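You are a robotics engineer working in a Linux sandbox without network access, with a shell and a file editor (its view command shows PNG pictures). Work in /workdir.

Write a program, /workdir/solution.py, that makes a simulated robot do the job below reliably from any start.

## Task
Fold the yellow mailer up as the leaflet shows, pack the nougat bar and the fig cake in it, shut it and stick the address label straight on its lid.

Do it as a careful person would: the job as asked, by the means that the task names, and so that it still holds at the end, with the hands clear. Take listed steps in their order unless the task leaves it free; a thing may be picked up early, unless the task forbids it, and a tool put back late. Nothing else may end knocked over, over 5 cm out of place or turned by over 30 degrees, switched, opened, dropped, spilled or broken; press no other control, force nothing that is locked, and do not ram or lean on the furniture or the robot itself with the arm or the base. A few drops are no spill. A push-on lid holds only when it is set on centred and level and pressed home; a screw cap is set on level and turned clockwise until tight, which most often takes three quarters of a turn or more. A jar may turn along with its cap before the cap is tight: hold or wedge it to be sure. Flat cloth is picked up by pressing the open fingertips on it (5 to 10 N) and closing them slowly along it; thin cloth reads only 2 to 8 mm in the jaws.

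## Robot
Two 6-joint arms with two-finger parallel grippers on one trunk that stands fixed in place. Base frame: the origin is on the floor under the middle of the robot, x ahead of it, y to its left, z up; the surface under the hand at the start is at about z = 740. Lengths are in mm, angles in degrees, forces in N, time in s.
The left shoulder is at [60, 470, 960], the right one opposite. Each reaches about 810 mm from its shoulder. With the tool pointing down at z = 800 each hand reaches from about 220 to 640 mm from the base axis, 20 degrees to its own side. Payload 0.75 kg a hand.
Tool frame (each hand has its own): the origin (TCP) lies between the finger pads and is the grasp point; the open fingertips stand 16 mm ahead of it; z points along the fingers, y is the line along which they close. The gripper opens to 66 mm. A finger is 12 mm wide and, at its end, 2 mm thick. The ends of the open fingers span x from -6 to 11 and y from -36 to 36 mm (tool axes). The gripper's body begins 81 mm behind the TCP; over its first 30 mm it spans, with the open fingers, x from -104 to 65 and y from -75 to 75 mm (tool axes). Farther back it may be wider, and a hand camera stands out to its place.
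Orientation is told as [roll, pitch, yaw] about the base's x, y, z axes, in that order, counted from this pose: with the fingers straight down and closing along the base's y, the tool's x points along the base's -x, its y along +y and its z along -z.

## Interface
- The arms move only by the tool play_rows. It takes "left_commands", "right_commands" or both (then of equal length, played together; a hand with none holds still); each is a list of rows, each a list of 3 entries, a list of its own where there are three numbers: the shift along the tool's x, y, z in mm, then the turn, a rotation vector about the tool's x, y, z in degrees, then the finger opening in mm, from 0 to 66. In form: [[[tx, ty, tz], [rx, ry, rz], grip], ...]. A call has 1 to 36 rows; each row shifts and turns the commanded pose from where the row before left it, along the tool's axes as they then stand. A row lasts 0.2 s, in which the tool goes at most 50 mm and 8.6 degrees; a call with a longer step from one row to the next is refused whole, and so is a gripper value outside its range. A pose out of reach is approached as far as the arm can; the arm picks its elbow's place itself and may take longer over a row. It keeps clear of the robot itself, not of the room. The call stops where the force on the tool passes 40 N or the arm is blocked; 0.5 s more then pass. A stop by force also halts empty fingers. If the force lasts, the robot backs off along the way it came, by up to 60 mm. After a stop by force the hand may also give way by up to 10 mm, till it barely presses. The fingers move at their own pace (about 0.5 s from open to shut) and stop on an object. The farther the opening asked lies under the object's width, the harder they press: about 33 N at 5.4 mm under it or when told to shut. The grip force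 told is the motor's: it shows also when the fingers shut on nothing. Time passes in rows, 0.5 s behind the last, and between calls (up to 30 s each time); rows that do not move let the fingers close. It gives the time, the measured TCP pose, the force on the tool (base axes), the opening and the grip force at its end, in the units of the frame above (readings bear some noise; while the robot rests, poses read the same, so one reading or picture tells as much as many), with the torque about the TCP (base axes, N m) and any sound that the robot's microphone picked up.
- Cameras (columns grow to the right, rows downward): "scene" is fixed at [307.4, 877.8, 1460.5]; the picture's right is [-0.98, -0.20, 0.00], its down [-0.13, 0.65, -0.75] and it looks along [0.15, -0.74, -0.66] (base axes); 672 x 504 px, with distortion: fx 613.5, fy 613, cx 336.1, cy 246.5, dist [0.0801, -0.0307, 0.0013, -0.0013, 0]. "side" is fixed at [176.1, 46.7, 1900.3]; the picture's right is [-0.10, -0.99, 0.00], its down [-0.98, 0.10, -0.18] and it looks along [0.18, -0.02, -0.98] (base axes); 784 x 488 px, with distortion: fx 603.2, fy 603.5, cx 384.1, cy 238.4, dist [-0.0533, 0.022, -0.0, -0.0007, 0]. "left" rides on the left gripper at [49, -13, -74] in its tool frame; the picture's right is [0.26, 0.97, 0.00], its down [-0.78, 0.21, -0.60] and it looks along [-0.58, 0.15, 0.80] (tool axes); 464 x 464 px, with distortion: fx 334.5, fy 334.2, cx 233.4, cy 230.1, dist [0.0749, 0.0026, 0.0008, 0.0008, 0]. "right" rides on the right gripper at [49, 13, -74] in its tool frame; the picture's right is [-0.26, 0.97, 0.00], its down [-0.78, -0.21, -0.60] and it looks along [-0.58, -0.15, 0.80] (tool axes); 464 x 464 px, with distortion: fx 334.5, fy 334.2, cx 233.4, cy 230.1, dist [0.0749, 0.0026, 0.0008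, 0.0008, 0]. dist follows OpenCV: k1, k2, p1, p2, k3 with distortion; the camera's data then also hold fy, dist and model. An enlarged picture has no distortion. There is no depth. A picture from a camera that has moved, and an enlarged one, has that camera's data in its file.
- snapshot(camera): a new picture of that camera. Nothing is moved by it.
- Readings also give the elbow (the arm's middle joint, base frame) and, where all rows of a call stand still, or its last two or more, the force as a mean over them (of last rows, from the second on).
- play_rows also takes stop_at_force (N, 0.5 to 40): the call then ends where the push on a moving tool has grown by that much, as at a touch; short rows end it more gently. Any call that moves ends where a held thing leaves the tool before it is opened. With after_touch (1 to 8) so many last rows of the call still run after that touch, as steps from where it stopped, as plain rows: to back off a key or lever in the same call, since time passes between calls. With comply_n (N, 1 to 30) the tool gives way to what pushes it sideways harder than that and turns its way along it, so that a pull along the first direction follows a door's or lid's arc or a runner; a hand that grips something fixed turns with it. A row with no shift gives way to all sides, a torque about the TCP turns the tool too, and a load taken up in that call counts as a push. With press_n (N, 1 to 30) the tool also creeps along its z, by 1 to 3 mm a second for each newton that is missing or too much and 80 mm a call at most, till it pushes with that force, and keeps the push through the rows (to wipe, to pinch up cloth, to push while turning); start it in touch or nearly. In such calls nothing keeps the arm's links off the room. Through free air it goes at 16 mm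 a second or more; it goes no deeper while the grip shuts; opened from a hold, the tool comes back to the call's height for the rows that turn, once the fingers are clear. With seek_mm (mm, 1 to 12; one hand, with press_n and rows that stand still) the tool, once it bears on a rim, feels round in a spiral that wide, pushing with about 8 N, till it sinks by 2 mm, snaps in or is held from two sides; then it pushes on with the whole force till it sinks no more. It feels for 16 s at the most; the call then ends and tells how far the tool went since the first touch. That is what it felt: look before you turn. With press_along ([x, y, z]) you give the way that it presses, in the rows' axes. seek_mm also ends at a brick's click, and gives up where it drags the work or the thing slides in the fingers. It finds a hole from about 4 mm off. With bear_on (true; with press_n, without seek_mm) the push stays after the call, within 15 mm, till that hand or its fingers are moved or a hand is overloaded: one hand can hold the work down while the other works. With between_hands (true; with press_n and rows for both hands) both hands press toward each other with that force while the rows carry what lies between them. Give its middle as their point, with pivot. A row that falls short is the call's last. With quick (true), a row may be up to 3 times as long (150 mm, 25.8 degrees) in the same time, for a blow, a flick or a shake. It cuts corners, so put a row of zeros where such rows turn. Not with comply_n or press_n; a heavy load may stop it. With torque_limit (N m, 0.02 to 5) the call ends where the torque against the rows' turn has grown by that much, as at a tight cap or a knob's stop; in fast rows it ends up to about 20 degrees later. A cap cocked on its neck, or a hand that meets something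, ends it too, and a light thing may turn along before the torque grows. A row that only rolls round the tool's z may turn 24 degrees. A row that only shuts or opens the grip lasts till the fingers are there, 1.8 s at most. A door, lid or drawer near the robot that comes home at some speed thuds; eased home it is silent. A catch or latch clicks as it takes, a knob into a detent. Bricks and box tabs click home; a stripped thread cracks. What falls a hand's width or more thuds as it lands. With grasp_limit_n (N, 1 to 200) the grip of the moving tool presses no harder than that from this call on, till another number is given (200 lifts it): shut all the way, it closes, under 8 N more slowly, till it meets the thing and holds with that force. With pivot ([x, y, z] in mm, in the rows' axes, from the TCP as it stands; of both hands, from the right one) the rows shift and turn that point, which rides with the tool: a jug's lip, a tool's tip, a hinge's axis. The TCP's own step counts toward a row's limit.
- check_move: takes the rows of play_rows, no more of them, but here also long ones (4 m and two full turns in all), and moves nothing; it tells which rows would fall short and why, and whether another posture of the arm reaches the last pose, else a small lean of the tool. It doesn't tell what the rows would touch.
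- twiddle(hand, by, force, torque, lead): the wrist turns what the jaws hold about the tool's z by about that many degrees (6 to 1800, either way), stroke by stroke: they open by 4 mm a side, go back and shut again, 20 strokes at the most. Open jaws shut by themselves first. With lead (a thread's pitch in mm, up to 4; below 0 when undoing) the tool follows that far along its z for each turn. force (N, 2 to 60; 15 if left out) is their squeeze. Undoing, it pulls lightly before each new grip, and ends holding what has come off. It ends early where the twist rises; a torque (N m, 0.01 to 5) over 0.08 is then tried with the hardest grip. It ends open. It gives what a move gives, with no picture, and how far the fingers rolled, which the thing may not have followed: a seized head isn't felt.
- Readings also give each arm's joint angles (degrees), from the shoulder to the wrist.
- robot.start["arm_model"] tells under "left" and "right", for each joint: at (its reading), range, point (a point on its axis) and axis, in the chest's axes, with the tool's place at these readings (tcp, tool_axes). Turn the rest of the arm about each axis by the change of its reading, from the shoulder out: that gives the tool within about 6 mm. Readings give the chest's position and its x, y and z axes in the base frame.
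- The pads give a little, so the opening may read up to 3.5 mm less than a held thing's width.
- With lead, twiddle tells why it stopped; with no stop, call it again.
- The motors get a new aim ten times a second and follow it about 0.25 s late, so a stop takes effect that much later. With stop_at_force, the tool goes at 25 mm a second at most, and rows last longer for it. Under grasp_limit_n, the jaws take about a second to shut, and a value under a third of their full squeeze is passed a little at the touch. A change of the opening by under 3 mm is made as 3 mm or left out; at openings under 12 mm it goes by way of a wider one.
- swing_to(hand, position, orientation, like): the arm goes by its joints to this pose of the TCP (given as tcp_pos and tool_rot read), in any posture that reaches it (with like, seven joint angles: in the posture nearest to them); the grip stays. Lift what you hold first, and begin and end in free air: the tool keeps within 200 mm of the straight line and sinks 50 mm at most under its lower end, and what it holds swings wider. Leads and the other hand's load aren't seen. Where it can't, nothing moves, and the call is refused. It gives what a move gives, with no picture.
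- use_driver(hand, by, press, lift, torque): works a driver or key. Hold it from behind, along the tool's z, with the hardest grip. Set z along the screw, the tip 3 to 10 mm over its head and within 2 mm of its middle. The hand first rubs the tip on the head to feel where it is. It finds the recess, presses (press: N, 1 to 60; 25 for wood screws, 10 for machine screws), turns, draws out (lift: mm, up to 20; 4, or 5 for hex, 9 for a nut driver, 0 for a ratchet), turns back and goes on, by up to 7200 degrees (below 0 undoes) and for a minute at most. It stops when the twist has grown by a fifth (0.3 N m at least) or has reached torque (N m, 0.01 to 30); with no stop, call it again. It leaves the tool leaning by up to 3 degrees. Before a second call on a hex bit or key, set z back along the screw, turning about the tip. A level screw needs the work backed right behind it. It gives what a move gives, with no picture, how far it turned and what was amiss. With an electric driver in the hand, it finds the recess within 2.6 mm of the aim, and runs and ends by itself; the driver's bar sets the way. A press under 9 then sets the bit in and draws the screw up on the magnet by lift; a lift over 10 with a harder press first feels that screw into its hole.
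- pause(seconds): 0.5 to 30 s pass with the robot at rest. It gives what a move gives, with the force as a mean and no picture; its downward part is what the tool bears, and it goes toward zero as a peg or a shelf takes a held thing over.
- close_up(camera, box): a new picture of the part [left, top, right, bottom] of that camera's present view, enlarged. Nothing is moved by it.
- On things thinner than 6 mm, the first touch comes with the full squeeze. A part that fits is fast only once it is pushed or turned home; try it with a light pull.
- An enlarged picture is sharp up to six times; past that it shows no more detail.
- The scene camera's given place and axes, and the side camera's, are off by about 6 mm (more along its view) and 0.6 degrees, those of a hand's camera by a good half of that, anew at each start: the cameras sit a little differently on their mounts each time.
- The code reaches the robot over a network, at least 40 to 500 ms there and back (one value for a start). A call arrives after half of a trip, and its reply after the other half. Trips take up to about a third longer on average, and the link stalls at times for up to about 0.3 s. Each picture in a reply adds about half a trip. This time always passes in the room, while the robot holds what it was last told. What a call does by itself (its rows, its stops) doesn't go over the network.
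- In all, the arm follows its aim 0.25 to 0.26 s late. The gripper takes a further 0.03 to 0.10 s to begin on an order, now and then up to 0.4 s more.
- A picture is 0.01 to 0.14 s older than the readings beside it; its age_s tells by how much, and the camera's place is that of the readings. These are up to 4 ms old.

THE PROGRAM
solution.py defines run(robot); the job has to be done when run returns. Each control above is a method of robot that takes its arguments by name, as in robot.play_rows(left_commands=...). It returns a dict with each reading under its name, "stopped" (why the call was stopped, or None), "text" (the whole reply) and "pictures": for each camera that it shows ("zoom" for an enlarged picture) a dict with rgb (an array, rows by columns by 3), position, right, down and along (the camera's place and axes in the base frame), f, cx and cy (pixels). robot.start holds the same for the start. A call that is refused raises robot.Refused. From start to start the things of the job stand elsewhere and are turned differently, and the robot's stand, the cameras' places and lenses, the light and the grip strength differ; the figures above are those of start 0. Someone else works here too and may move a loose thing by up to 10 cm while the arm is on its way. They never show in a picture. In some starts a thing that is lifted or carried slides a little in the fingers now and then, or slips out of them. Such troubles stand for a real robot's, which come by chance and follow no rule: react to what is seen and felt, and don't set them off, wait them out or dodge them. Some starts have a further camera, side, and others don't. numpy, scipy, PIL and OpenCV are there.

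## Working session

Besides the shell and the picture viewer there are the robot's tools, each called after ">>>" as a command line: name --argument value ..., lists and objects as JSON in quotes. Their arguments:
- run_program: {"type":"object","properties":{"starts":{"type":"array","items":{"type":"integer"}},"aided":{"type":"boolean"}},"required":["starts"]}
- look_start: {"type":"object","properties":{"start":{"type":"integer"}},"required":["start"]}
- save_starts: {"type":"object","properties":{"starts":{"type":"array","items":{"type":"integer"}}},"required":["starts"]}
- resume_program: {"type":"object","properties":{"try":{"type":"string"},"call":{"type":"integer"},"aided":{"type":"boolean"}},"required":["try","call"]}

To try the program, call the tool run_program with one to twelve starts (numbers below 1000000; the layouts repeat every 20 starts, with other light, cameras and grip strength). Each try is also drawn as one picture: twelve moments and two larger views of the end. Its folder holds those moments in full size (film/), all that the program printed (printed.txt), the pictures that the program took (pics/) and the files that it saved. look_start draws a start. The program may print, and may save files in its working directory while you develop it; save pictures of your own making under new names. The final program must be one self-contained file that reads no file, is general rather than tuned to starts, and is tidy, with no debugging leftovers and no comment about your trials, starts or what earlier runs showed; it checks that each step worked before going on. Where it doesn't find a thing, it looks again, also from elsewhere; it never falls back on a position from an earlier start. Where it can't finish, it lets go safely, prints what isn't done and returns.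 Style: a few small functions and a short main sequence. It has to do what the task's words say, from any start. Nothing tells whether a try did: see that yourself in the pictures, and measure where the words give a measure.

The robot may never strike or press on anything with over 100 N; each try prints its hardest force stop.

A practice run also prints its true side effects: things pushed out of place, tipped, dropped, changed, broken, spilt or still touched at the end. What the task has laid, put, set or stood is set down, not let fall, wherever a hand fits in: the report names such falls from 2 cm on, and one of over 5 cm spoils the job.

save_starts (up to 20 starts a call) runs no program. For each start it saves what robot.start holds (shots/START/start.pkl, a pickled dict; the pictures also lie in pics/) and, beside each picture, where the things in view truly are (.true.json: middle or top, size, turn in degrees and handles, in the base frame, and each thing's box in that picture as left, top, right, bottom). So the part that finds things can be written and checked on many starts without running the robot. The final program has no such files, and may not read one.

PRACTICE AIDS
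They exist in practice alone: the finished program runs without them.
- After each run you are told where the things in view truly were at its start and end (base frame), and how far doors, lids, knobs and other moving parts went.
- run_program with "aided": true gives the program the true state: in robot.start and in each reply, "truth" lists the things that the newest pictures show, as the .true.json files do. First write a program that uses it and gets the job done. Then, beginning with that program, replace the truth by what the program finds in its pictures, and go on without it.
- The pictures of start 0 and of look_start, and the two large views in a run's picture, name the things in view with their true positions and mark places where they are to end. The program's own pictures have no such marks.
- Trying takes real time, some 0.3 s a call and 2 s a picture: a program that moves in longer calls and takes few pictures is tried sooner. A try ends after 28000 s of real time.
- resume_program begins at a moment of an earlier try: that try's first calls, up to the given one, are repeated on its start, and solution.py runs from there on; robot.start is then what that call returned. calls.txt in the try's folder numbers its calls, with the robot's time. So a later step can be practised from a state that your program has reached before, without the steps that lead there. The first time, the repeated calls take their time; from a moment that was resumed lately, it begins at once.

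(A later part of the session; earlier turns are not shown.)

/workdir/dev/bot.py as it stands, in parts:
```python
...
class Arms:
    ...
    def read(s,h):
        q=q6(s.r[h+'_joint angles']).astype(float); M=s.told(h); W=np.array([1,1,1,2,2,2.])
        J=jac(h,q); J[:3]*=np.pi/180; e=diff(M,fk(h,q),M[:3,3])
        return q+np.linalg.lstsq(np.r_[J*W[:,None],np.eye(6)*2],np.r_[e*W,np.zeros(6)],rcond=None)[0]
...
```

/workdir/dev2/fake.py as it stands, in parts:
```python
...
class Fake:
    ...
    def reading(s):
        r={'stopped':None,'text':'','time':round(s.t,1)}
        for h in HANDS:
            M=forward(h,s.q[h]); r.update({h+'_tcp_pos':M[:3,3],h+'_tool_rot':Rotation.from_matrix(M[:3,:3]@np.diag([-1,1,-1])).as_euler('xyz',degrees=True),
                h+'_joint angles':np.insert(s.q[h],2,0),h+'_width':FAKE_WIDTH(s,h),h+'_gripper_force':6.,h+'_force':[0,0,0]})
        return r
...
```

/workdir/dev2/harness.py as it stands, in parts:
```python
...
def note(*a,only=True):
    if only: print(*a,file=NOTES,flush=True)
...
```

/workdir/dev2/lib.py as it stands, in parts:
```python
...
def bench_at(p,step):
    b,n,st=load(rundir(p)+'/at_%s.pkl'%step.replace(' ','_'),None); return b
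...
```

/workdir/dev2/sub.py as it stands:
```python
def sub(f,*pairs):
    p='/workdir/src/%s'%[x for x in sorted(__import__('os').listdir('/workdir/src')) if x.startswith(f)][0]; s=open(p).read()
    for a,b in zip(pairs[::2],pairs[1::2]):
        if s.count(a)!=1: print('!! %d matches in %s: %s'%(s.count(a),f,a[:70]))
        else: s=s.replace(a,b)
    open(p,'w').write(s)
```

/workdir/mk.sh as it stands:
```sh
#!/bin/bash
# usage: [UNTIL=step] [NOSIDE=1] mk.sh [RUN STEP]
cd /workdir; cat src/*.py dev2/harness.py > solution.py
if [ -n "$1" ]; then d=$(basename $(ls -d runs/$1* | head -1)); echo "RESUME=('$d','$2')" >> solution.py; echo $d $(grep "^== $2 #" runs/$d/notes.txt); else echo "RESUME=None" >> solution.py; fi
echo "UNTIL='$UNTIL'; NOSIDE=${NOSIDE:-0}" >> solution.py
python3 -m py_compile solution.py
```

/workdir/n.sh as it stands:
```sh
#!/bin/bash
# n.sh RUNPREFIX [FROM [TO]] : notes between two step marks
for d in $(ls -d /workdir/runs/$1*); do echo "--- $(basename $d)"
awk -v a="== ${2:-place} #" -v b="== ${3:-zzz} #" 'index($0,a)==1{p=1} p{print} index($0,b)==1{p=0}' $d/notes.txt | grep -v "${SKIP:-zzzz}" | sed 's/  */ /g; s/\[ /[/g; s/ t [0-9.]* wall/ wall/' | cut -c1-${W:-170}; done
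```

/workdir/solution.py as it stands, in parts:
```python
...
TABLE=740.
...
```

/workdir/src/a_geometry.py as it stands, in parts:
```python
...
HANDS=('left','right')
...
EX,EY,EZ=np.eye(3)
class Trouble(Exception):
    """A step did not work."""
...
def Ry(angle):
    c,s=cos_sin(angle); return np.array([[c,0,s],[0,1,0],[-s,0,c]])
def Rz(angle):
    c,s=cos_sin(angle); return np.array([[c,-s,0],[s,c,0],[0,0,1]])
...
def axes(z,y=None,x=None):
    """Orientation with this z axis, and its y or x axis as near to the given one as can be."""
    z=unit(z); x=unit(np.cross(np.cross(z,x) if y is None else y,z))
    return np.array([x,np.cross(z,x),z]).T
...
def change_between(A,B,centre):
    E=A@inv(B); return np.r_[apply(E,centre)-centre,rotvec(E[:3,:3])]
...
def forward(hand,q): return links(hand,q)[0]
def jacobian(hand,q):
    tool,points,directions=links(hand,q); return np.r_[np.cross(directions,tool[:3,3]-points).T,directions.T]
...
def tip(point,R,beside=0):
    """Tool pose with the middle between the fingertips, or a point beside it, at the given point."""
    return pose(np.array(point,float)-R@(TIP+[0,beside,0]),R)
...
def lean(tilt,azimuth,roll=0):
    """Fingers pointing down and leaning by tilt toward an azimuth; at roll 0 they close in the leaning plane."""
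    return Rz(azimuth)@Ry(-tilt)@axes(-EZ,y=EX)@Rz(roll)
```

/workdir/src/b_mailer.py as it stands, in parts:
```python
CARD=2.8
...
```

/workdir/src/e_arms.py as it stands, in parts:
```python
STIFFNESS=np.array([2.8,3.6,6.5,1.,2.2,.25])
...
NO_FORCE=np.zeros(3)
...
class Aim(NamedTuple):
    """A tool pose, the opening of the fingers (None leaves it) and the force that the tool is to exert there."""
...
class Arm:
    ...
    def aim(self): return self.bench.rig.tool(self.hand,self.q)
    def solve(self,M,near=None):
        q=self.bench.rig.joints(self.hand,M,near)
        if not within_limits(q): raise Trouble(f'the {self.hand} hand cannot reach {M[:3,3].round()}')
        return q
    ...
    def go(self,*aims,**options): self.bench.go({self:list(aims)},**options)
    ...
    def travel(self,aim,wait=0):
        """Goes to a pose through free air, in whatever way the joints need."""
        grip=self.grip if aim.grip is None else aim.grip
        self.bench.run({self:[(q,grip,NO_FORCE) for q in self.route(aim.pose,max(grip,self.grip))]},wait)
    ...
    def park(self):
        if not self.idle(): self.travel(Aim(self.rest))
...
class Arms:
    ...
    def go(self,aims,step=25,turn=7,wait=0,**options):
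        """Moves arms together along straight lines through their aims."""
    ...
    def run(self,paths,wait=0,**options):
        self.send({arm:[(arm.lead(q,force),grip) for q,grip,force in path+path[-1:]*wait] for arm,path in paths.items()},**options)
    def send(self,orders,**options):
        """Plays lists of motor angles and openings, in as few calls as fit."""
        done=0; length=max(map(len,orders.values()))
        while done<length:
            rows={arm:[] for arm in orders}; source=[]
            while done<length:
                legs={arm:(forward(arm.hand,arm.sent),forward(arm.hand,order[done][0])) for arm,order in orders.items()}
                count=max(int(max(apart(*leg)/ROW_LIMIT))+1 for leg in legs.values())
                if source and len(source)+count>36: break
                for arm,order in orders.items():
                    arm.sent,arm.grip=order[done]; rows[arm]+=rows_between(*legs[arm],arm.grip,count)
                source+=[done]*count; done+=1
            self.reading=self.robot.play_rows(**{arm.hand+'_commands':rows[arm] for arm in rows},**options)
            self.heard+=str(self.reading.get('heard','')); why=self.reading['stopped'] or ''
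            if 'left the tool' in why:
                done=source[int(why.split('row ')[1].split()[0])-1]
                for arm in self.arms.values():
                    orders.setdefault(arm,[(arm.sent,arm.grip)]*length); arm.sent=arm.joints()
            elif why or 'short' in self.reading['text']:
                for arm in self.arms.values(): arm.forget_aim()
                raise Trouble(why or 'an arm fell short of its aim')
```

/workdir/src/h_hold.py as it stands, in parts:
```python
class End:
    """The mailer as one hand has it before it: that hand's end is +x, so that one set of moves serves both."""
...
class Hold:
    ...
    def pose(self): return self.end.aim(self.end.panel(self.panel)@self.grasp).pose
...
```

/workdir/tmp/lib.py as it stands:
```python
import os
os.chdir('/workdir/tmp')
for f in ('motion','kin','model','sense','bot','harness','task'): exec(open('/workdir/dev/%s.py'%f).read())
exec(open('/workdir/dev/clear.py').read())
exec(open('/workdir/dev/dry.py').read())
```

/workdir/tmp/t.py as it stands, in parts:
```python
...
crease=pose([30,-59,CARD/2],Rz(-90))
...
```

```bash
cd /workdir && cat dev2/lib.py dev2/lk.py dev2/sub.py dev2/fake.py; ./n.sh 058 place; ls runs | tail -8; ls runs/058_start3; cat exp/e22.py | tail -50
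```

```text
import sys,glob,pickle,os,json
os.makedirs('/workdir/tmp/fake',exist_ok=True); os.chdir('/workdir/tmp/fake')
for f in sorted(glob.glob('/workdir/src/*.py')): exec(open(f).read())
exec(open('/workdir/dev2/harness.py').read().replace("open('notes.txt','w')","sys.stdout"))
def rundir(p): return sorted(glob.glob('/workdir/runs/%s*'%('' if p=='-' else p)))[-1]
def cam_of(d):
    c=Camera.__new__(Camera); c.__dict__.update(d); c.rgb=cv2.imdecode(d['rgb'],1).astype(np.float32); c.hidden=cv2.imdecode(d['hidden'],0); return c
def looks(p): return pickle.load(open(rundir(p)+'/looks.pkl','rb'))
def bench_at(p,step):
    b,n,st=load(rundir(p)+'/at_%s.pkl'%step.replace(' ','_'),None); return b
def overlay(c,m,size=400,pad=25,dots=True):
    im=(255*(c.rgb[...,::-1]/255)**.75).astype(np.uint8).copy()
    if dots: im[c.hidden>0]=(im[c.hidden>0]*.8).astype(np.uint8)+np.uint8([25,0,0])
    panel,place,along,across,kind=visible_edges(m.frames(),c.pose[:3,3]); uv=c.project(place)
    lo=np.clip(uv.min(0)-pad,0,c.size-20).astype(int); hi=np.clip(uv.max(0)+pad,20,c.size).astype(int); k=size/(hi-lo).max()
    im=cv2.resize(im[lo[1]:hi[1],lo[0]:hi[0]],None,fx=k,fy=k,interpolation=cv2.INTER_AREA if k<1 else cv2.INTER_CUBIC)
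    if dots:
        for p,kd in zip((uv-lo+.5)*k-.5,kind): cv2.circle(im,tuple(np.round(p).astype(int).tolist()),1,[(255,0,255),(0,0,255),(255,80,0)][kd],-1)
    o=np.zeros((size,size,3),np.uint8); o[:im.shape[0],:im.shape[1]]=im[:size,:size]; return o
def sheet(ims,cols):
    H=max(i.shape[0] for i in ims); W=max(i.shape[1] for i in ims); ims=[np.pad(i,((0,H-i.shape[0]),(0,W-i.shape[1]),(0,0))) for i in ims]
    ims=ims+[ims[0]*0]*(-len(ims)%cols); cv2.imwrite('/workdir/tmp/a.png',np.vstack([np.hstack(ims[i:i+cols]) for i in range(0,len(ims),cols)]))
def map_image(b,places=(),k=3):
    H=b.heights(); im=cv2.applyColorMap((H*18).astype(np.uint8),cv2.COLORMAP_JET); im[H==0]=255; im=cv2.resize(im,None,fx=k,fy=k,interpolation=0)
    im=np.pad(im,((10*k,0),(0,0),(0,0)),constant_values=200)
    for i,p in enumerate(places):
        for q in apply(blank_pose(p),MARK_PLACE[MARK_BEYOND<0]): cv2.circle(im,(int((q[1]-MAP_Y[0]+5)/CELL*k),int((q[0]-MAP_X[0]+105)/CELL*k)),0,[(0,150,0),(255,0,255),(0,0,0)][min(i,1)+(i==len(places)-1)],-1)
    return im[::-1,::-1].copy()
"""lk.py RUN calls(comma) [size cols cams nodots]"""
exec(open('/workdir/dev2/lib.py').read())
A=sys.argv+['']*5; L={l['call']:l for l in looks(A[1])}; ims=[]
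for n in A[2].split(','):
    l=L[int(n)]
    for d in l['cams']:
        if A[5] and d['name'][:2] not in A[5]: continue
        im=overlay(cam_of(d),Mailer(*l['seen']),int(A[3] or 330),dots=not A[6]); cv2.putText(im,n+' '+l['tag']+' '+d['name'],(3,12),0,.4,(255,255,255),1); ims.append(im)
sheet(ims,int(A[4] or 4))
def sub(f,*pairs):
    p='/workdir/src/%s'%[x for x in sorted(__import__('os').listdir('/workdir/src')) if x.startswith(f)][0]; s=open(p).read()
    for a,b in zip(pairs[::2],pairs[1::2]):
        if s.count(a)!=1: print('!! %d matches in %s: %s'%(s.count(a),f,a[:70]))
        else: s=s.replace(a,b)
    open(p,'w').write(s)
"""kinematic stand-in: python3 dev2/fake.py START  (runs /workdir/solution.py in tmp/fake)"""
import sys,os,json,glob,pickle
os.makedirs('/workdir/tmp/fake',exist_ok=True); os.chdir('/workdir/tmp/fake')
exec(open('/workdir/solution.py').read()); RESUME=None
def things_of(s):
    T={}
    for f in sorted(glob.glob(f'/workdir/shots/{s}/pics/*.true.json')):
        for t in json.load(open(f))['things']: T[t['name']]=t
    return T
class Fake:
    class Refused(Exception): pass
    def __init__(s,n):
        s.start=pickle.load(open(f'/workdir/shots/{n}/start.pkl','rb')); T=things_of(n); s.t=0; s.bench=None
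        for p in s.start['pictures'].values(): p.pop('dist',None)
        s.rig=Rig(s.start); s.q={h:told_joints(s.start,h) for h in HANDS}; s.w={h:66 for h in HANDS}
        m=T['yellow mailer']; s.mailer=Mailer(on_table(*m['centre'][:2],m['yaw'])); s.first=None
        at=lambda t,z:pose([*t['centre'][:2],z],Rz(t['yaw'])); L=at(T['address label'],815.5)
        s.blocks={'nougat bar':(at(T['nougat bar'],757),(135,45,17),(225,215,190)),'fig cake':(at(T['fig cake'],758),(100,50,18),(110,30,90)),
            'feeder':(L@shift(0,57,-.5),(120,118,75),(55,57,62)),'leaflet':(on_table(750,330,0)@shift(0,0,100),(220,480,100),(200,200,190)),'label':(L,(76,50,.1),(235,235,235))}
    def reading(s):
        r={'stopped':None,'text':'','time':round(s.t,1)}
        for h in HANDS:
            M=forward(h,s.q[h]); r.update({h+'_tcp_pos':M[:3,3],h+'_tool_rot':Rotation.from_matrix(M[:3,:3]@np.diag([-1,1,-1])).as_euler('xyz',degrees=True),
                h+'_joint angles':np.insert(s.q[h],2,0),h+'_width':FAKE_WIDTH(s,h),h+'_gripper_force':6.,h+'_force':[0,0,0]})
        return r
    def play_rows(s,**k):
        for h in HANDS:
            rows=k.get(h+'_commands') or []; assert len(rows)<=36; M=forward(h,s.q[h])
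            for t,r,g in rows:
                assert np.linalg.norm(t)<=50 and np.linalg.norm(r)<=8.6 and 0<=g<=66,(t,r,g)
                M=M@pose(t,rot(r)); s.q[h]=inverse(h,M,s.q[h]); s.w[h]=g
        s.t+=.5+.2*len(k.get('left_commands') or k['right_commands']); return s.reading()
    def draw(s,p):
        c=Camera(p); im=np.full(p['rgb'].shape,(55,105,100),np.uint8); faces=[]; b=s.bench
        if b.mailer is not None and len(b.rig.views)>7 and MOVED[0]: s.mailer=Mailer(b.mailer.pose,b.mailer.angles)
        for F,n in zip(s.mailer.frames(),NAMES):
            for z in (0,CARD): faces.append((apply(F,np.c_[PANELS[n][3],np.full(len(PANELS[n][3]),z)]),np.array([225,180,30])*(.6+.4*abs(F[:3,2]@unit([.3,.2,.9]))),0))
        for i,(M,size,col) in enumerate(s.blocks.values()):
            faces.append((apply(M,corners((-size[0]/2,size[0]/2),(-size[1]/2,size[1]/2),(0,-size[2]))),col,1+i))
        for V,col,k in sorted(faces,key=lambda f:(f[2]>0)*-1e4+(f[2]==5)*5e3-np.linalg.norm(f[0].mean(0)-c.pose[:3,3])+(f[2]==5)*2e4):
            if apply(inv(c.pose),V)[:,2].min()<20: continue
            uv=np.round(c.project(V)*16).astype(np.int32); cv2.fillPoly(im,[cv2.convexHull(uv) if k else uv],[float(x) for x in col],cv2.LINE_AA,4)
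        return {**p,'rgb':im}
    def snapshot(s,camera):
        M=forward(camera,s.q[camera])@s.rig.mount[camera]
        return {'pictures':{camera:s.draw({**s.start['pictures'][camera],'position':M[:3,3],'right':M[:3,0],'down':M[:3,1],'along':M[:3,2]})}}
    def close_up(s,camera,box):
        p=s.start['pictures'][camera]; H,W=p['rgb'].shape[:2]; assert 0<=box[0]<box[2]<=W and 0<=box[1]<box[3]<=H,box
        k=672/max(box[2]-box[0],box[3]-box[1]); rgb=np.zeros((int(k*(box[3]-box[1])),int(k*(box[2]-box[0])),3))
        return {'pictures':{'zoom':s.draw({**p,'rgb':rgb,'f':p['f']*k,'fy':p['f']*k,'cx':(p['cx']-box[0])*k,'cy':(p['cy']-box[1])*k})}}
MOVED=[False]
def FAKE_WIDTH(s,h):
    m=s.bench.mailer; return max(s.w[h],8. if m and m.angles[h+" inner"]>80 and forward(h,s.q[h])[2,3]<790 else 2.)
if __name__=='__main__':
    robot=Fake(int(sys.argv[1])); LAG_RISING*=0; LAG_FALLING*=0; STIFFNESS*=1e3
    _steps=steps
    def steps(b): robot.bench=b; return _steps(b)
    _mark=mark
    def mark(b,name): _mark(b,name); MOVED[0]|=name=='place'
    run(robot)
--- 058_start1
== place #42 wall 150
plan [468.6 -3.5 88.3] [475. 20. -90.] 19
look over #48 scsileri 0.93 [519 -5 0 88] e[5 3 -1] 
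 . dragged #52 L e[-4 -2 1] w0.0 g25 R e[6 0 3] w0.0 g26 
look dragged #58 scsileri 0.93 [523 -20 0 71] e[4 3 0] 
plan [476.2 -3.7 70.7] [475. 20. -90.] 17
look over #64 scsileri 0.93 [523 -20 0 71] e[4 3 0] 
 . dragged #68 L e[-9 -9 1] w0.0 g25 R e[8 -3 3] w0.0 g26 
look dragged #74 scsileri 0.91 [539 -20 0 66] e[5 3 0] 
plan [493.4 0.4 66. ] [475. 20. -90.] 17
look over #80 scsileri 0.92 [539 -20 0 66] e[5 3 0] 
 . dragged #84 L e[-8 -8 1] w0.0 g26 R e[8 -4 3] w0.0 g26 
look dragged #90 scsileri 0.93 [551 -22 0 62] e[4 3 0] 
plan [507.2 1.5 61.7] [475. 20. -90.] 16
look over #96 scsileri 0.92 [551 -22 0 62] e[4 3 0] 
 . dragged #100 L e[-8 -7 1] w0.0 g26 R e[8 -3 3] w0.0 g26 
look dragged #106 scsileri 0.92 [561 -27 0 58] e[4 2 0] 
plan [519.3 0.3 57.6] [475. 20. -90.] 16
look over #112 scsileri 0.91 [561 -27 0 58] e[4 2 0] 
 . dragged #116 L e[-6 -7 1] w0.0 g26 R e[8 -3 3] w0.0 g25 
look dragged #122 scsileri 0.91 [552 -29 0 51] e[4 3 0] 
plan [513.4 2.7 50.7] [475. 20. -90.] 15
look over #128 scsileri 0.92 [552 -29 0 51] e[4 3 0] 
 . dragged #132 L e[-6 -6 1] w0.0 g26 R e[9 -3 3] w0.0 g26 
look dragged #138 scsileri 0.92 [555 -41 0 41] e[4 3 0] 
plan [522.1 -3. 41.3] [475. 20. -90.] 14
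look over #144 scsileri 0.93 [555 -41 0 41] e[4 3 0] 
 . dragged #148 L e[-6 -7 1] w0.0 g26 R e[9 -4 3] w0.0 g26 
look dragged #154 scsileri 0.93 [539 -53 0 27] e[4 3 0] 
plan [516.5 -8.2 27.1] [475. 20. -90.] 13
look over #160 scsileri 0.92 [539 -53 0 27] e[4 3 0] 
 . dragged #164 L e[-6 -7 1] w0.0 g26 R e[8 -3 3] w0.0 g26 
look dragged #170 scsileri 0.94 [537 -66 0 15] e[4 3 0] 
plan [524.1 -17.5 15. ] [475. 20. -90.] 11
look over #176 scsileri 0.93 [537 -66 0 15] e[4 3 0] 
 . dragged #180 L e[-7 -9 1] w0.0 g26 R e[8 -3 3] w0.0 g26 
look dragged #186 scsileri 0.93 [530 -69 0 6] e[4 4 -1] 
plan [525. -19.7 6.3] [475. 20. -90.] 11
look over #192 scsileri 0.93 [530 -69 0 6] e[4 4 -1] 
 . dragged #196 L e[-9 -12 1] w0.0 g26 R e[9 -3 3] w0.0 g26 
look dragged #202 scsileri 0.91 [514 -61 0 -3] e[4 3 0] 
plan [516.9 -10.6 -3.4] [475. 20. -90.] 10
look over #208 scsileri 0.93 [514 -60 0 -3] e[4 4 0] 
 . dragged #212 L e[-8 -13 1] w0.0 g26 R e[8 -3 3] w0.0 g26 
look dragged #218 scsileri 0.91 [503 -48 0 -10] e[4 3 0] 
plan [511.8 1.7 -9.9] [475. 20. -90.] 9
look over #224 scsileri 0.93 [503 -48 0 -10] e[4 3 0] 
 . dragged #228 L e[-7 -7 1] w0.0 g26 R e[9 -4 3] w0.0 g25 
look dragged #234 scsileri 0.93 [498 -45 0 -18] e[5 3 0] 
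TROUBLE the flat mailer does not follow the fingers #234
--- 058_start14
== place #41 wall 178
plan [357.7 131.7 -84.2] [475. 30. -90.] 13
look over #47 scsileri 0.90 [308 127 0 -84] e[-3 6 0] 
 . dragged #52 L e[-1 1 -1] w0.0 g26 R e[-6 6 1] w0.0 g26 
look dragged #58 scsileri 0.90 [417 40 0 -88] e[-3 7 0] 
plan [467.1 42.1 -88. ] [475. 30. -90.] 2
== front #58 wall 277
plan [467.1 42.1 -88. ] [475. 30. -90.] 2
look edge #64 scsileri 0.91 [416 41 -1 -88] e[-4 8 0] 
 . down #70 L e[0 3 -1] w30.0 g1 R e[3 2 4] w0.0 g26 
 . load #72 L e[3 4 0] w32.4 g7 R e[2 2 4] w0.0 g26 
TROUBLE an arm fell short of its aim #73
--- 058_start3
== place #82 wall 278
plan [280.2 149.9 -80.7] [475. 30. -90.] 20
look over #88 scsileri 0.91 [231 142 0 -81] e[-2 4 0] 
 . dragged #93 L e[-3 -1 1] w0.0 g26 R e[-7 2 -2] w0.0 g25 
look dragged #99 scsileri 0.95 [343 61 0 -88] e[-1 5 0] 
plan [392.6 63.3 -87.6] [475. 30. -90.] 9
look over #105 scsileri 0.94 [343 61 0 -88] e[-1 5 0] 
 . dragged #109 L e[-1 0 1] w0.0 g25 R e[-5 3 -2] w0.0 g25 
look dragged #115 scsileri 0.96 [422 27 0 -89] e[-2 5 0] 
plan [471.8 28.2 -89.1] [471.8 28.2 -89.1] 1
== front #115 wall 431
plan [471.8 28.2 -89.1] [471.8 28.2 -89.1] 1
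look edge #121 scsileri 0.95 [424 27 0 -89] e[0 5 0] 
 . down #127 L e[3 1 0] w30.4 g1 R e[0 0 -1] w0.0 g25 
TROUBLE stopped in row 4 (left hand): the arm was blocked (hand on something outside); the commanded pose is now the measured one #129
--- 058_start9
== place #36 wall 142
plan [323.2 -52.8 171.7] [475. 0. 260.] 16
look over #42 scsileri 0.94 [331 -3 0 172] e[0 -1 0] 
 . dragged #47 L e[6 0 2] w0.0 g25 R e[-7 5 3] w0.0 g25 
look dragged #53 scsileri 0.95 [378 28 0 -172] e[-1 -2 0] 
plan [384.7 -21.3 -172.1] [475. 0. -100.] 10
look over #59 scsileri 0.94 [378 28 0 -172] e[-1 -2 0] 
 . dragged #63 L e[5 0 2] w0.0 g25 R e[-7 7 3] w0.0 g25 
look dragged #69 scsileri 0.94 [384 32 0 -167] e[-1 -1 0] 
plan [394.4 -17.2 -167.5] [475. 0. -100.] 9
look over #75 scsileri 0.94 [383 32 0 -167] e[-2 -1 0] 
 . dragged #79 L e[6 2 2] w0.0 g25 R e[-9 9 3] w0.0 g25 
look dragged #85 scsileri 0.94 [393 24 0 -163] e[-1 -2 0] 
plan [407.1 -23.8 -163.3] [475. 0. -100.] 8
look over #91 scsileri 0.94 [393 24 0 -163] e[-1 -2 0] 
 . dragged #95 L e[6 2 2] w0.0 g25 R e[-10 9 3] w0.0 g25 
look dragged #101 scsileri 0.93 [401 22 0 -158] e[-1 -2 0] 
plan [419.9 -24.3 -157.8] [475. 0. -100.] 8
look over #107 scsileri 0.93 [401 22 0 -158] e[-1 -2 0] 
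 . dragged #111 L e[0 1 2] w0.0 g25 R e[-9 9 3] w0.0 g24 
look dragged #117 scsileri 0.93 [410 19 0 -151] e[-1 -2 0] 
plan [434. -24.5 -151.1] [475. 0. -100.] 6
look over #123 scsileri 0.91 [410 19 0 -151] e[-1 -2 0] 
 . dragged #127 L e[3 -1 2] w0.0 g25 R e[-9 7 3] w0.0 g25 
look dragged #133 scsileri 0.93 [412 20 0 -148] e[-1 -2 0] 
plan [438.5 -22.2 -148.2] [475. 0. -100.] 6
look over #139 scsileri 0.92 [412 20 0 -148] e[-1 -2 0] 
 . dragged #143 L e[3 -1 2] w0.0 g25 R e[-10 7 3] w0.0 g25 
look dragged #149 scsileri 0.94 [414 20 0 -147] e[-1 -2 0] 
plan [441.5 -21.7 -146.9] [475. 0. -100.] 6
look over #155 scsileri 0.92 [414 20 0 -147] e[-1 -2 0] 
 . dragged #159 L e[2 -1 2] w0.0 g25 R e[-10 8 3] w0.0 g25 
look dragged #165 scsileri 0.94 [417 19 0 -146] e[-1 -2 0] 
plan [444.8 -22.7 -145.8] [475. 0. -100.] 6
look over #171 scsileri 0.92 [417 19 0 -146] e[-1 -2 0] 
 . dragged #175 L e[3 -2 2] w0.0 g25 R e[-8 8 3] w0.0 g24 
look dragged #181 scsileri 0.94 [419 18 0 -144] e[-1 -2 0] 
plan [448.4 -22.6 -144.1] [475. 0. -100.] 5
look over #187 scsileri 0.93 [419 18 0 -144] e[-1 -2 0] 
 . dragged #191 L e[4 -2 2] w0.0 g25 R e[-9 7 3] w0.0 g25 
look dragged #197 scsileri 0.92 [422 17 0 -142] e[-1 -2 0] 
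plan [452.2 -22.3 -142.5] [475. 0. -100.] 5
look over #203 scsileri 0.93 [422 17 0 -142] e[-1 -2 0] 
 . dragged #207 L e[4 -1 2] w0.0 g25 R e[-9 6 3] w0.0 g24 
look dragged #213 scsileri 0.93 [425 18 0 -141] e[-1 -1 0] 
plan [456.1 -21.1 -141. ] [475. 0. -100.] 5
look over #219 scsileri 0.92 [425 18 0 -141] e[-1 -1 0] 
 . dragged #223 L e[2 -4 2] w0.0 g25 R e[-8 4 3] w0.0 g25 
look dragged #229 scsileri 0.94 [428 18 0 -139] e[-2 -2 0] 
TROUBLE the flat mailer does not follow the fingers #229
057_start1
057_start14
057_start3
057_start9
058_start1
058_start14
058_start3
058_start9
at_calibrate_left.pkl
at_calibrate_right.pkl
at_front.pkl
at_place.pkl
at_survey.pkl
calls.txt
film
film.png
looks.pkl
notes.txt
pics
printed.txt
solution.py
def label_frame(a):
    t=[x for x in a.robot.start['truth'] if x['name']=='address label'][0]; return T(np.array(t['centre'])+[3.5,-2.3,-.5],Rz(t['yaw']))
def lab(a,tag):
    a.snap('side'); note(tag,[(x['centre'],x['yaw'],x['tilt'],x['size'],x['foot_top_z']) for x in a.r['truth'] if x['name']=='address label'],a.r.get('heard')); a.show('right')
def label_part(a,box):
    h='right'; N=label_frame(a); note('label',N[:3,3])
    G=lambda tilt:tip([28,-17,0],Rz(80)@Rx(-tilt)@frame(EY,y=EZ)); M=N@G(20)
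    a.go(joint=True,step=30,**{h:(shift(0,0,30)@M@shift(0,0,-50),24)}); a.go(step=10,**{h:N@shift(30,-5,0)@G(20)}); a.settle(h); a.snap(h); note(a.q[h])
    a.go(step=8,**{h:M}); a.settle(h); a.snap(h); clamp(a,h); a.snap(h); lab(a,'pinched')
    a.go(step=4,**{h:N@shift(0,-30,6)@G(20)}); lab(a,'pulled'); a.snap(h)
    a.go(**{h:N@shift(0,-45,60)@G(20)}); lab(a,'up'); a.snap(h); look(a,box)
    P=box.B@shift(0,.5,62.5)
    a.go(**{h:P@shift(0,0,70)@G(20)}); a.settle(h); lab(a,'over'); a.snap(h); note(a.q[h]); pts=xf(P,[[-70,-40,0],[70,40,0],[70,-40,80],[-70,40,80]]); a.zoom('scene',pts)
    a.go(joint=True,step=40,left=(box.B@tip([-60,-90,110],lean(50,60,90)),66)); a.snap('left')
    def shot(tag): lab(a,tag); a.zoom('scene',xf(P,[[-55,-35,0],[55,35,0],[55,-35,30],[-55,35,30]]))
    dab=lambda X,z,f=0,Y=0:(P@tip([X,Y,z],lean(30,0,90)),30,-f*EZ)
    a.go(joint=True,step=40,left=dab(-70,50))
    a.go(**{h:P@shift(-7,0,38)@G(20)}); a.settle(h); shot('near')
    a.go(step=3,**{h:[P@shift(-7,0,29)@G(20),P@shift(-3,0,18)@G(20)]}); a.settle(h); shot('touch')
    a.go(step=3,**{h:P@shift(-.5,0,8)@G(24)}); a.settle(h); shot('low')
    a.go(left=dab(-28,12)); a.settle('left'); a.go(step=4,wait=1,left=[dab(-28,3),dab(-28,3,8)]); shot('held')
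    a.go(wait=2,**{h:(P@shift(-.5,0,11)@G(24),8)}); shot('opened')
    a.go(step=4,**{h:P@shift(30,0,16)@G(24)}); shot('out'); a.go(**{h:P@shift(100,0,70)@G(24)})
    for X in (-14,0,14,30):
        a.go(left=a.aim('left')); a.go(left=dab(X-7,14)); a.go(step=4,wait=1,left=[dab(X,8),dab(X,3),dab(X,3,8)])
    a.go(left=a.aim('left')); a.go(left=dab(20,60)); a.go(joint=True,step=40,**PARK); shot('done')
```

```bash
cd /workdir && tail -4 runs/058_start14/calls.txt | cut -c1-600; tail -3 runs/058_start3/calls.txt | cut -c1-600; grep -n "def raise_front" -A32 exp/*.py dev/task.py | cut -c1-220 | head -60
```

```text
70 164.1 s play_rows
71 165.9 s play_rows
72 167.4 s play_rows
73 168.6 s play_rows
127 222.4 s play_rows
128 224.1 s play_rows
129 225.6 s play_rows
dev/task.py:36:def raise_front(a,v):
dev/task.py-37-    box=v.box; L,Hd=v.near,v.far; X=30; W=30
dev/task.py-38-    H=v.crease('front',X); u=H[:3,0]
dev/task.py-39-    hold=lambda z,F=0*EZ,y=8:v.put(tip([X,y,z],lean(31,0,90)),0,F)
dev/task.py-40-    def corner(p,tilt,skew,yaw,w=W):
dev/task.py-41-        R=Rz(yaw)@ramp(tilt,skew); return H@T(p-R@[-3,w/2,14.5],R)
dev/task.py-42-    stand=lambda r,z,F=0*EZ:v.put(corner(np.array([r,0,z-1.4]),5,2,-8),W,F)
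dev/task.py-43-    def arc(k):
dev/task.py-44-        th,r,N,Tn,tilt,skew,yaw,w=k; v['front']=th
dev/task.py-45-        return {L:v.put(corner(polar(r,th,1.4),tilt,skew,yaw,w),w,H[:3,:3]@polar(-N,th,-Tn)),Hd:hold(3,(2+.6*N)*u-20*EZ,2)}
dev/task.py-46-    a.go(joint=True,step=40,**{Hd:hold(35),L:stand(64.5,35)})
dev/task.py-47-    a.go(**{Hd:hold(10),L:stand(64.5,8)}); a.settle(*HANDS,tries=2)
dev/task.py-48-    a.go(step=4,**{Hd:[hold(3),hold(3,-20*EZ)],L:[stand(64.5,0),stand(64.5,0,-8*EZ)]}); tr(a,'down')
dev/task.py-49-    a.go(step=3,**{Hd:[hold(3,6*u-20*EZ),hold(3,6*u-20*EZ,-1.5)]}); tr(a,'drag')
dev/task.py-50-    box.B=box.B@shift(*u*5)
dev/task.py-51-    a.go(**{L:stand(59.5,0,-18*u-2*EZ),Hd:hold(3,13*u-20*EZ,2)}); tr(a,'load')
dev/task.py-52-    a.follow(box,arc,[(3,59.5,18,1,5,2,-8,W),(6,59.5,18,2,5,2,-8,W),(6,59.5,18,1,5,-22,-8,W),(6,59.5,18,1,15,-22,12,W)],step=8,turn=4); tr(a,'rolled')
dev/task.py-53-    a.follow(box,arc,[(15,59.5,12,4,22,-22,12,W),(22,59.5,8,6,22,-22,12,W),(30,59,8,6,22,-22,12,W),(40,58,6,6,22,-22,12,W),(50,56,5,6,22,-22,12,W),(60,52,4,6,22,-15,6,W),(72,45,0,6,18,-10,0,W)],step=8,turn
dev/task.py-54-    look(a,box)
dev/task.py-55-    a.follow(box,arc,[(72,r,0,4,18,-10,0,w) for r,w in ((45,20),(34,12),(34,6),(34,2.8))],step=6)
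dev/task.py-56-    clamp(a,L); tr(a,'pinched')
dev/task.py-57-    a.go(**{Hd:hold(12)}); back_off(a,Hd,130); a.go(joint=True,step=40,**{Hd:(PARK[Hd],66)})
dev/task.py-58-    look(a,box); return Grip(a,v,'front')
dev/task.py-59-class Grip:
dev/task.py-60-    def __init__(s,a,v,n):
dev/task.py-61-        s.v=v; s.n=n; s.G=np.linalg.inv(v.panel(n))@v.local(a.at(v.near))
dev/task.py-62-    def update(s,a):
dev/task.py-63-        """the mailer, flat on the table, is where this hand has got to"""
dev/task.py-64-        A,M=s.pose(),a.at(s.v.near); B=s.v.box.B; turn=logR(M[:3,:3]@A[:3,:3].T)[2]
dev/task.py-65-        s.v.box.B=shift(*(M-A)[:2,3],0)@about(A[:3,3],Rz(turn))@B
dev/task.py-66-    def renew(s,a): s.G=np.linalg.inv(s.v.panel(s.n))@s.v.local(a.aim(s.v.near))
dev/task.py-67-    def pose(s): return s.v.world(s.v.panel(s.n)@s.G)
dev/task.py-68-def carry(a,box,grips,B=None,press=0,step=12,turn=4,wait=0,**ang):
```

```bash
cd /workdir && grep -l "blocked" runs/*/notes.txt runs/*/printed.txt | head -20; grep -h "blocked" runs/*/notes.txt | cut -c1-260 | sort | uniq -c | head -20; grep -h "short" runs/*/notes.txt | cut -c1-400 | sort | uniq -c | head
```

```text
runs/058_start3/notes.txt
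runs/031_start11/printed.txt
runs/058_start3/printed.txt
      1 TROUBLE stopped in row 4 (left hand): the arm was blocked (hand on something outside); the commanded pose is now the measured one #129
      1 TROUBLE an arm fell short of its aim #73
```

```bash
cd /workdir && cat > tmp/p1.py <<'EOF'
exec(open('/workdir/dev2/sub.py').read())
sub('e',"raise Trouble(why or 'an arm fell short of its aim')","note('TEXT',self.reading['text'][:900]); raise Trouble(why or 'an arm fell short of its aim')")
EOF
python3 tmp/p1.py; UNTIL=crease ./mk.sh 058_start14 front
```

```text
058_start14 == front #58 t 140.6 wall 277
```

>>> resume_program --try "058_start14" --call 58 --aided true

```text
start 14: the program ran to its end; ended at 168 s after 15 calls; force stops 0; side effects: sweets box is still touched; sweets box front is still touched; picture: runs/059_start14/film.png
truly, at the start (base frame, mm): yellow mailer middle [311.0, 121.0, 741.0], turned -84.0 degrees; nougat bar middle [556.0, 412.0, 748.0], turned -69.0 degrees; yellow mailer inside top [315.0, 121.0, 743.0], turned -84.0 degrees; fig cake middle [407.0, 398.0, 749.0], turned 109.0 degrees; address label middle [466.0, -327.0, 816.0], turned -55.0 degrees; yellow mailer right outer wall middle [323.0, -6.0, 741.0], turned to -0.0 degrees (shut 90.0, open 0.0); yellow mailer right front ear middle [236.0, -8.0, 741.0], turned to -0.0 degrees (shut 90.0, open 0.0); yellow mailer right wall top middle [326.0, -39.0, 741.0], turned to 0.0 degrees (shut 90.0, open 0.0); yellow mailer right inner wall middle [329.0, -71.0, 741.0], turned to 0.0 degrees (shut 90.0, open 0.0); yellow mailer right back ear middle [409.0, 9.0, 741.0], turned to 0.0 degrees (shut 90.0, open 0.0); yellow mailer left back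 ear middle [386.0, 250.0, 741.0], turned to 0.0 degrees (shut 90.0, open 0.0); yellow mailer front wall middle [223.0, 112.0, 741.0], turned to 0.0 degrees (shut 90.0, open 0.0); yellow mailer left lid wing middle [476.0, 246.0, 741.0], turned to 0.0 degrees (shut 90.0, open 0.0); yellow mailer left inner wall middle [292.0, 313.0, 741.0], turned to 0.0 degrees (shut 90.0, open 0.0); yellow mailer left wall top middle [295.0, 281.0, 741.0], turned to 0.0 degrees (shut 90.0, open 0.0); yellow mailer back wall middle [399.0, 130.0, 741.0], turned to -0.0 degrees (shut 90.0, open 0.0)
truly, at the end (base frame, mm): yellow mailer middle [414.0, 33.0, 741.0], turned -88.0 degrees; nougat bar middle [556.0, 412.0, 748.0], turned -69.0 degrees; yellow mailer inside top [418.0, 34.0, 743.0], turned -88.0 degrees; fig cake middle [407.0, 398.0, 749.0], turned 109.0 degrees; address label middle [466.0, -327.0, 816.0], turned -55.0 degrees; yellow mailer front wall middle [325.0, 30.0, 742.0], turned to 0.2 degrees (shut 90.0, open 0.0); yellow mailer left front ear middle [322.0, 151.0, 742.0], turned to 0.0 degrees (shut 90.0, open 0.0); yellow mailer back wall middle [502.0, 37.0, 742.0], turned to 0.0 degrees (shut 90.0, open 0.0); yellow mailer left outer wall middle [409.0, 161.0, 742.0], turned to 0.0 degrees (shut 90.0, open 0.0); yellow mailer left back ear middle [496.0, 158.0, 742.0], turned to 0.0 degrees (shut 90.0, open 0.0); yellow mailer left wall top middle [408.0, 194.0, 742.0], turned to -0.0 degrees (shut 90.0, open 0.0); yellow mailer right outer wall middle [418.0, -94.0, 742.0], turned to 0.2 degrees (shut 90.0, open 0.0); yellow mailer right front ear middle [331.0, -91.0, 742.0], turned to 0.0 degrees (shut 90.0, open 0.0); yellow mailer right back ear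 middle [505.0, -84.0, 742.0], turned to 0.0 degrees (shut 90.0, open 0.0); yellow mailer left inner wall middle [407.0, 226.0, 742.0], turned to -0.0 degrees (shut 90.0, open 0.0); yellow mailer lid middle [589.0, 40.0, 742.0], turned to -0.0 degrees (shut 90.0, open 0.0)
truly, parts that move: yellow mailer right outer wall turns from 90 (shut) to 0 (open) degrees: -0 at the start, -0 to 0.4 on the way, 0.2 at the end; yellow mailer right front ear turns from 90 (shut) to 0 (open) degrees: -0 at the start, -0 to -0 on the way, 0 at the end; yellow mailer right wall top turns from 90 (shut) to 0 (open) degrees: 0 at the start, 0 to 0 on the way, -0 at the end; yellow mailer right inner wall turns from 90 (shut) to 0 (open) degrees: 0 at the start, 0 to 0 on the way, -0 at the end; yellow mailer right back ear turns from 90 (shut) to 0 (open) degrees: 0 at the start, 0 to 0 on the way, 0 at the end; yellow mailer left back ear turns from 90 (shut) to 0 (open) degrees: 0 at the start, 0 to 0 on the way, 0 at the end; yellow mailer front wall turns from 90 (shut) to 0 (open) degrees: 0 at the start, 0 to 0.2 on the way, 0.2 at the end; yellow mailer left lid wing turns from 90 (shut) to 0 (open) degrees: 0 at the start, 0 to 0 on the way, 0 at the end
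TROUBLE front an arm fell short of its aim
```

```bash
cd /workdir && sed -n '/== front/,$p' runs/059_start14/notes.txt | cut -c1-700
```

```text
== front #58 t 140.6 wall 259
plan [467.1  42.1 -88. ] [475.  30. -90.] 2
look edge #64 scsileri 0.91 [417  41   0 -88] e[-3  8  0] 
 . down #70  L e[ 0  3 -1] w30.0 g1 R e[1 4 3] w0.0 g26 
 . load #72  L e[2 3 0] w32.4 g8 R e[1 2 4] w0.0 g25 
TEXT time: 167.5
left_tcp_pos: [306.2, 65.5, 758.6]
left_tool_rot: [5.2, 1.0, -80.5]
left_force: [-17.2, -0.6, -1.7]
left_moment: [-0.34, 0.23, -0.06]
left_width: 32.4
left_gripper_force: 8.2
left_joint angles: [60.9, 40.4, 0.0, 89.4, -6.9, 49.6, -15.3]
left_elbow: [177.0, 260.1, 1149.9]
left hand out of reach, approached as far as the arm can: row 2 (row 2: the arm would meet the other arm; short by 8.0 mm and 0.0 degrees)
right_tcp_pos: [415.5, 53.9, 751.9]
right_tool_rot: [1.9, 29.6, -83.5]
right_force: [16.1, 3.7, 18.2]
right_moment: [0.03, 0.0, -0.09]
right_width: 0.0
right_gripper_force: 25.9
right_joint angles: [49.7, 59.7, 0.0, 57.0, 28.8, 44.5, 116.2]
right_elbow: [247.0, -249.9, 1060.0]
left joints allow a turn about the tool's z of: [30.0, 0.0]
right joints allow a turn about the tool's z of: [60.0, -290.0]
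chest position: [-0.2, -0.1, 960.1]
chest axes: [[1.0, 0.0, 0.0004], [0.0, 
TROUBLE an arm fell short of its aim #73
```

```bash
cd /workdir && cat > tmp/l1.py <<'EOF'
exec(open('/workdir/dev2/lib.py').read())
for r in ('058_start3','058_start14'):
    b=bench_at(r,'front'); end=End(b,'left'); crease=pose([30,-59,CARD/2],Rz(-90))
    def hold(height,force=NO_FORCE,y=8): return end.aim(tip([30,y,height],lean(31,0,90)),0,force)
    def corner(point,tilt,skew,yaw,width,force):
        R=Rz(yaw)@Ry(tilt)@axes(-EZ,y=EX)@Ry(skew); return end.aim(crease@pose(point-R@[-3,width/2,14.5],R),width,crease[:3,:3]@force)
    for arm,a in ((end.near,corner(np.array([59.5,0,-1.4]),5,2,-8,30,-18*EX-2*EZ)),(end.far,hold(3,-13*EY-20*EZ,2))):
        q=arm.solve(a.pose); d=jacobian(arm.hand,q)[:3].T@a.force/1000/STIFFNESS
        print(r,arm.hand,q,d,change_between(forward(arm.hand,q+d),forward(arm.hand,q),forward(arm.hand,q)[:3,3]))
    print({h:b.rig.errors[h][:6] for h in HANDS})
EOF
python3 tmp/l1.py; cat runs/031_start11/printed.txt | cut -c1-300 | tail -5; UNTIL=crease ./mk.sh 058_start3 front
```

```text
058_start3 left [ 59.2  42.8  84.9  -4.5  53.4 -18.1] [-2.6 -0.2 -0.5 -2.5 -0.7  0. ] [28.1 10.3  4.5 -0.2 -2.4  1. ]
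058_start3 right [ 48.9  57.3  61.6  28.9  41.2 117.6] [ 2.3  4.   1.5 -0.3  1.5 -0. ] [-40.8  -7.8 -51.7  -5.1   4.4   3.1]
{'left': array([ 0.6, -0. ,  0.2, -2.3, -0.9,  1. ]), 'right': array([-0.4,  0.3, -1.1,  2. ,  1.3,  0.4])}
058_start14 left [ 60.4  40.6  88.9  -5.8  49.1 -15.8] [-2.7 -0.2 -0.4 -2.5 -0.7  0. ] [27.4 10.   4.2 -0.1 -2.2  1.1]
058_start14 right [ 49.3  60.4  55.8  28.   45.5 116.4] [ 2.4  4.   1.5 -0.3  1.5 -0. ] [-41.   -8.2 -52.6  -5.1   4.4   3.1]
{'left': array([ 0. , -0.6,  0.4, -0.8,  1.7,  0.6]), 'right': array([ 0.2,  0.1, -0.7,  1.5, -0.9,  3.1])}
STOP 75 stopped in row 20 (right hand): the arm was blocked (forearm on something outside); the commanded pose is now the measured one []
FAIL stopped
058_start3 == front #115 t 201.3 wall 431
```

>>> resume_program --try "058_start3" --call 115 --aided true

```text
start 3: the program ran to its end; ended at 224 s after 14 calls; force stops 0; side effects: sweets box front is still touched; picture: runs/060_start3/film.png
truly, at the start (base frame, mm): yellow mailer middle [233.0, 138.0, 741.0], turned -81.0 degrees; nougat bar middle [449.0, 485.0, 748.0], turned -53.0 degrees; yellow mailer inside top [237.0, 138.0, 743.0], turned -81.0 degrees; fig cake middle [238.0, 419.0, 749.0], turned -154.0 degrees; address label middle [465.0, -336.0, 816.0], turned -73.0 degrees; yellow mailer right outer wall middle [253.0, 11.0, 741.0], turned to -0.0 degrees (shut 90.0, open 0.0); yellow mailer right back ear middle [338.0, 32.0, 741.0], turned to 0.0 degrees (shut 90.0, open 0.0); yellow mailer right wall top middle [259.0, -21.0, 741.0], turned to 0.0 degrees (shut 90.0, open 0.0); yellow mailer right inner wall middle [264.0, -53.0, 741.0], turned to 0.0 degrees (shut 90.0, open 0.0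); yellow mailer right front ear middle [166.0, 4.0, 741.0], turned to -0.0 degrees (shut 90.0, open 0.0); yellow mailer back wall middle [320.0, 152.0, 741.0], turned to -0.0 degrees (shut 90.0, open 0.0); yellow mailer right lid wing middle [425.0, 59.0, 741.0], turned to 0.0 degrees (shut 90.0, open 0.0); yellow mailer lid middle [406.0, 166.0, 741.0], turned to -0.0 degrees (shut 90.0, open 0.0); yellow mailer left inner wall middle [202.0, 328.0, 741.0], turned to 0.0 degrees (shut 90.0, open 0.0); yellow mailer left back ear middle [299.0, 271.0, 741.0], turned to 0.0 degrees (shut 90.0, open 0.0); yellow mailer left lid wing middle [390.0, 273.0, 741.0], turned to 0.0 degrees (shut 90.0, open 0.0)
truly, at the end (base frame, mm): yellow mailer middle [418.0, 23.0, 742.0], turned -89.0 degrees; nougat bar middle [449.0, 485.0, 748.0], turned -53.0 degrees; yellow mailer inside top [422.0, 23.0, 743.0], turned -89.0 degrees; fig cake middle [238.0, 419.0, 749.0], turned -154.0 degrees; address label middle [465.0, -336.0, 816.0], turned -73.0 degrees; yellow mailer front wall middle [330.0, 21.0, 742.0], turned to 0.0 degrees (shut 90.0, open 0.0); yellow mailer left front ear middle [329.0, 143.0, 742.0], turned to 0.0 degrees (shut 90.0, open 0.0); yellow mailer back wall middle [507.0, 25.0, 741.0], turned to -0.0 degrees (shut 90.0, open 0.0); yellow mailer left outer wall middle [416.0, 151.0, 742.0], turned to 0.0 degrees (shut 90.0, open 0.0); yellow mailer left back ear middle [503.0, 146.0, 742.0], turned to 0.2 degrees (shut 90.0, open 0.0); yellow mailer left wall top middle [415.0, 184.0, 742.0], turned to 0.0 degrees (shut 90.0, open 0.0); yellow mailer right outer wall middle [420.0, -105.0, 742.0], turned to 0.1 degrees (shut 90.0, open 0.0); yellow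 mailer right front ear middle [333.0, -100.0, 742.0], turned to 0.0 degrees (shut 90.0, open 0.0); yellow mailer right back ear middle [507.0, -96.0, 742.0], turned to 0.0 degrees (shut 90.0, open 0.0); yellow mailer lid middle [593.0, 26.0, 741.0], turned to -0.0 degrees (shut 90.0, open 0.0); yellow mailer left inner wall middle [415.0, 216.0, 742.0], turned to -0.0 degrees (shut 90.0, open 0.0)
truly, parts that move: yellow mailer right outer wall turns from 90 (shut) to 0 (open) degrees: -0 at the start, -0 to 0.3 on the way, 0.1 at the end; yellow mailer right back ear turns from 90 (shut) to 0 (open) degrees: 0 at the start, 0 to 0 on the way, 0 at the end; yellow mailer right wall top turns from 90 (shut) to 0 (open) degrees: 0 at the start, 0 to 0 on the way, -0 at the end; yellow mailer right inner wall turns from 90 (shut) to 0 (open) degrees: 0 at the start, 0 to 0 on the way, -0 at the end; yellow mailer right front ear turns from 90 (shut) to 0 (open) degrees: -0 at the start, -0 to -0 on the way, 0 at the end; yellow mailer back wall turns from 90 (shut) to 0 (open) degrees: -0 at the start, -0 to -0 on the way, -0 at the end; yellow mailer right lid wing turns from 90 (shut) to 0 (open) degrees: 0 at the start, 0 to 0 on the way, 0 at the end; yellow mailer lid turns from 90 (shut) to 0 (open) degrees: -0 at the start, -0 to -0 on the way, -0 at the end
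TROUBLE front stopped in row 4 (left hand): the arm was blocked (hand on something outside); the commanded pose is now the measured one
```

```bash
cd /workdir && sed -n '/== front/,$p' runs/060_start3/notes.txt | cut -c1-300
```

```text
== front #115 t 201.3 wall 412
plan [471.8  28.2 -89.1] [471.8  28.2 -89.1] 1
look edge #121 scsileri 0.95 [424  27   0 -89] e[0 5 0] 
 . down #127  L e[0 3 0] w30.2 g1 R e[ 1 -1  0] w0.0 g25 
TEXT time: 224.3
left_tcp_pos: [315.0, 64.5, 757.5]
left_tool_rot: [3.5, 2.9, -80.7]
left_force: [0.4, -2.5, 3.3]
left_moment: [-0.23, -0.02, -0.13]
left_width: 30.4
left_gripper_force: 1.2
left_joint angles: [59.6, 42.6, 0.0, 85.3, -5.4, 53.7, -17.9]
left_elbow: [184.8, 256.9, 1141.0]
right_tcp_pos: [417.3, 41.0, 754.2]
right_tool_rot: [2.2, 30.1, -86.4]
right_force: [-3.1, -2.1, 0.5]
right_moment: [-0.07, 0.06, 0.03]
right_width: 0.0
right_gripper_force: 25.4
right_joint angles: [49.1, 56.5, 0.0, 63.3, 30.1, 40.3, 116.3]
right_elbow: [244.8, -256.1, 1076.1]
left joints allow a turn about the tool's z of: [150.0, -20.0]
right joints allow a turn about the tool's z of: [60.0, -200.0]
chest position: [-0.2, 0.0, 959.8]
chest axes: [[1.0, 0.0, 0.0002], [0.0, 1.0, -0.0001], [-0.0002, 0.0001, 1.0]]
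stops so far: 1
stopped in row 4 (left hand): the arm was blocked (hand on something outside); the 
TROUBLE stopped in row 4 (left hand): the arm was blocked (hand on something outside); the commanded pose is now the measured one #129
```

```bash
cd /workdir && sed -i 's|cat src/\*.py dev2/harness.py > solution.py|cat src/*.py dev2/harness.py $EXP > solution.py|' mk.sh && cat > tmp/x1.py <<'EOF'
def raise_front(end):
    bench=end.bench; L=end.near; R=end.far
    R.park()
    def at(h,f): return Aim(tip([420,60,TABLE+h],lean(5,0,0)),0,np.array(f,float))
    L.travel(at(30,[0,0,0])); 
    for name,F,n in (('down',[0,0,-20],2),('down',[0,0,-20],4),('down',[0,0,-20],10),('down',[0,0,-30],10),('lat',[15,0,-15],2),('lat',[15,0,-15],4),('lat',[15,0,-15],10),('lat',[15,0,-15],25),('lat',[0,15,-15],4),('lat',[22,0,-20],20)):
        L.go(at(10,[0,0,0])); L.go(at(3,[0,0,0])); 
        F0=np.array([0,0,-8. if name=='lat' else 0]); L.go(at(3,F0)); p0=L.at()[:3,3]; q=L.q
        try:
            bench.run({L:[(q,0,F0+(np.array(F)-F0)*t) for t in np.arange(1,n+1)/n]},wait=3); why='ok'
        except Trouble as e: why=str(e)[:60]
        d=jacobian('left',q)[:3].T@np.array(F)/1000/STIFFNESS
        note(name,F,n,why,L.at()[:3,3]-p0,'lead',d,forward('left',q+d)[:3,3]-forward('left',q)[:3,3],bench.reading['left_force'])
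    raise Trouble('end')
EOF
sed -i "s/note('TEXT',self.reading\['text'\]\[:900\]); /note('TEXT',[x for x in self.reading['text'].split('\\\\n') if 'short' in x]); /" src/e_arms.py; EXP=tmp/x1.py ./mk.sh 058_start3 front
```

```text
058_start3 == front #115 t 201.3 wall 431
```

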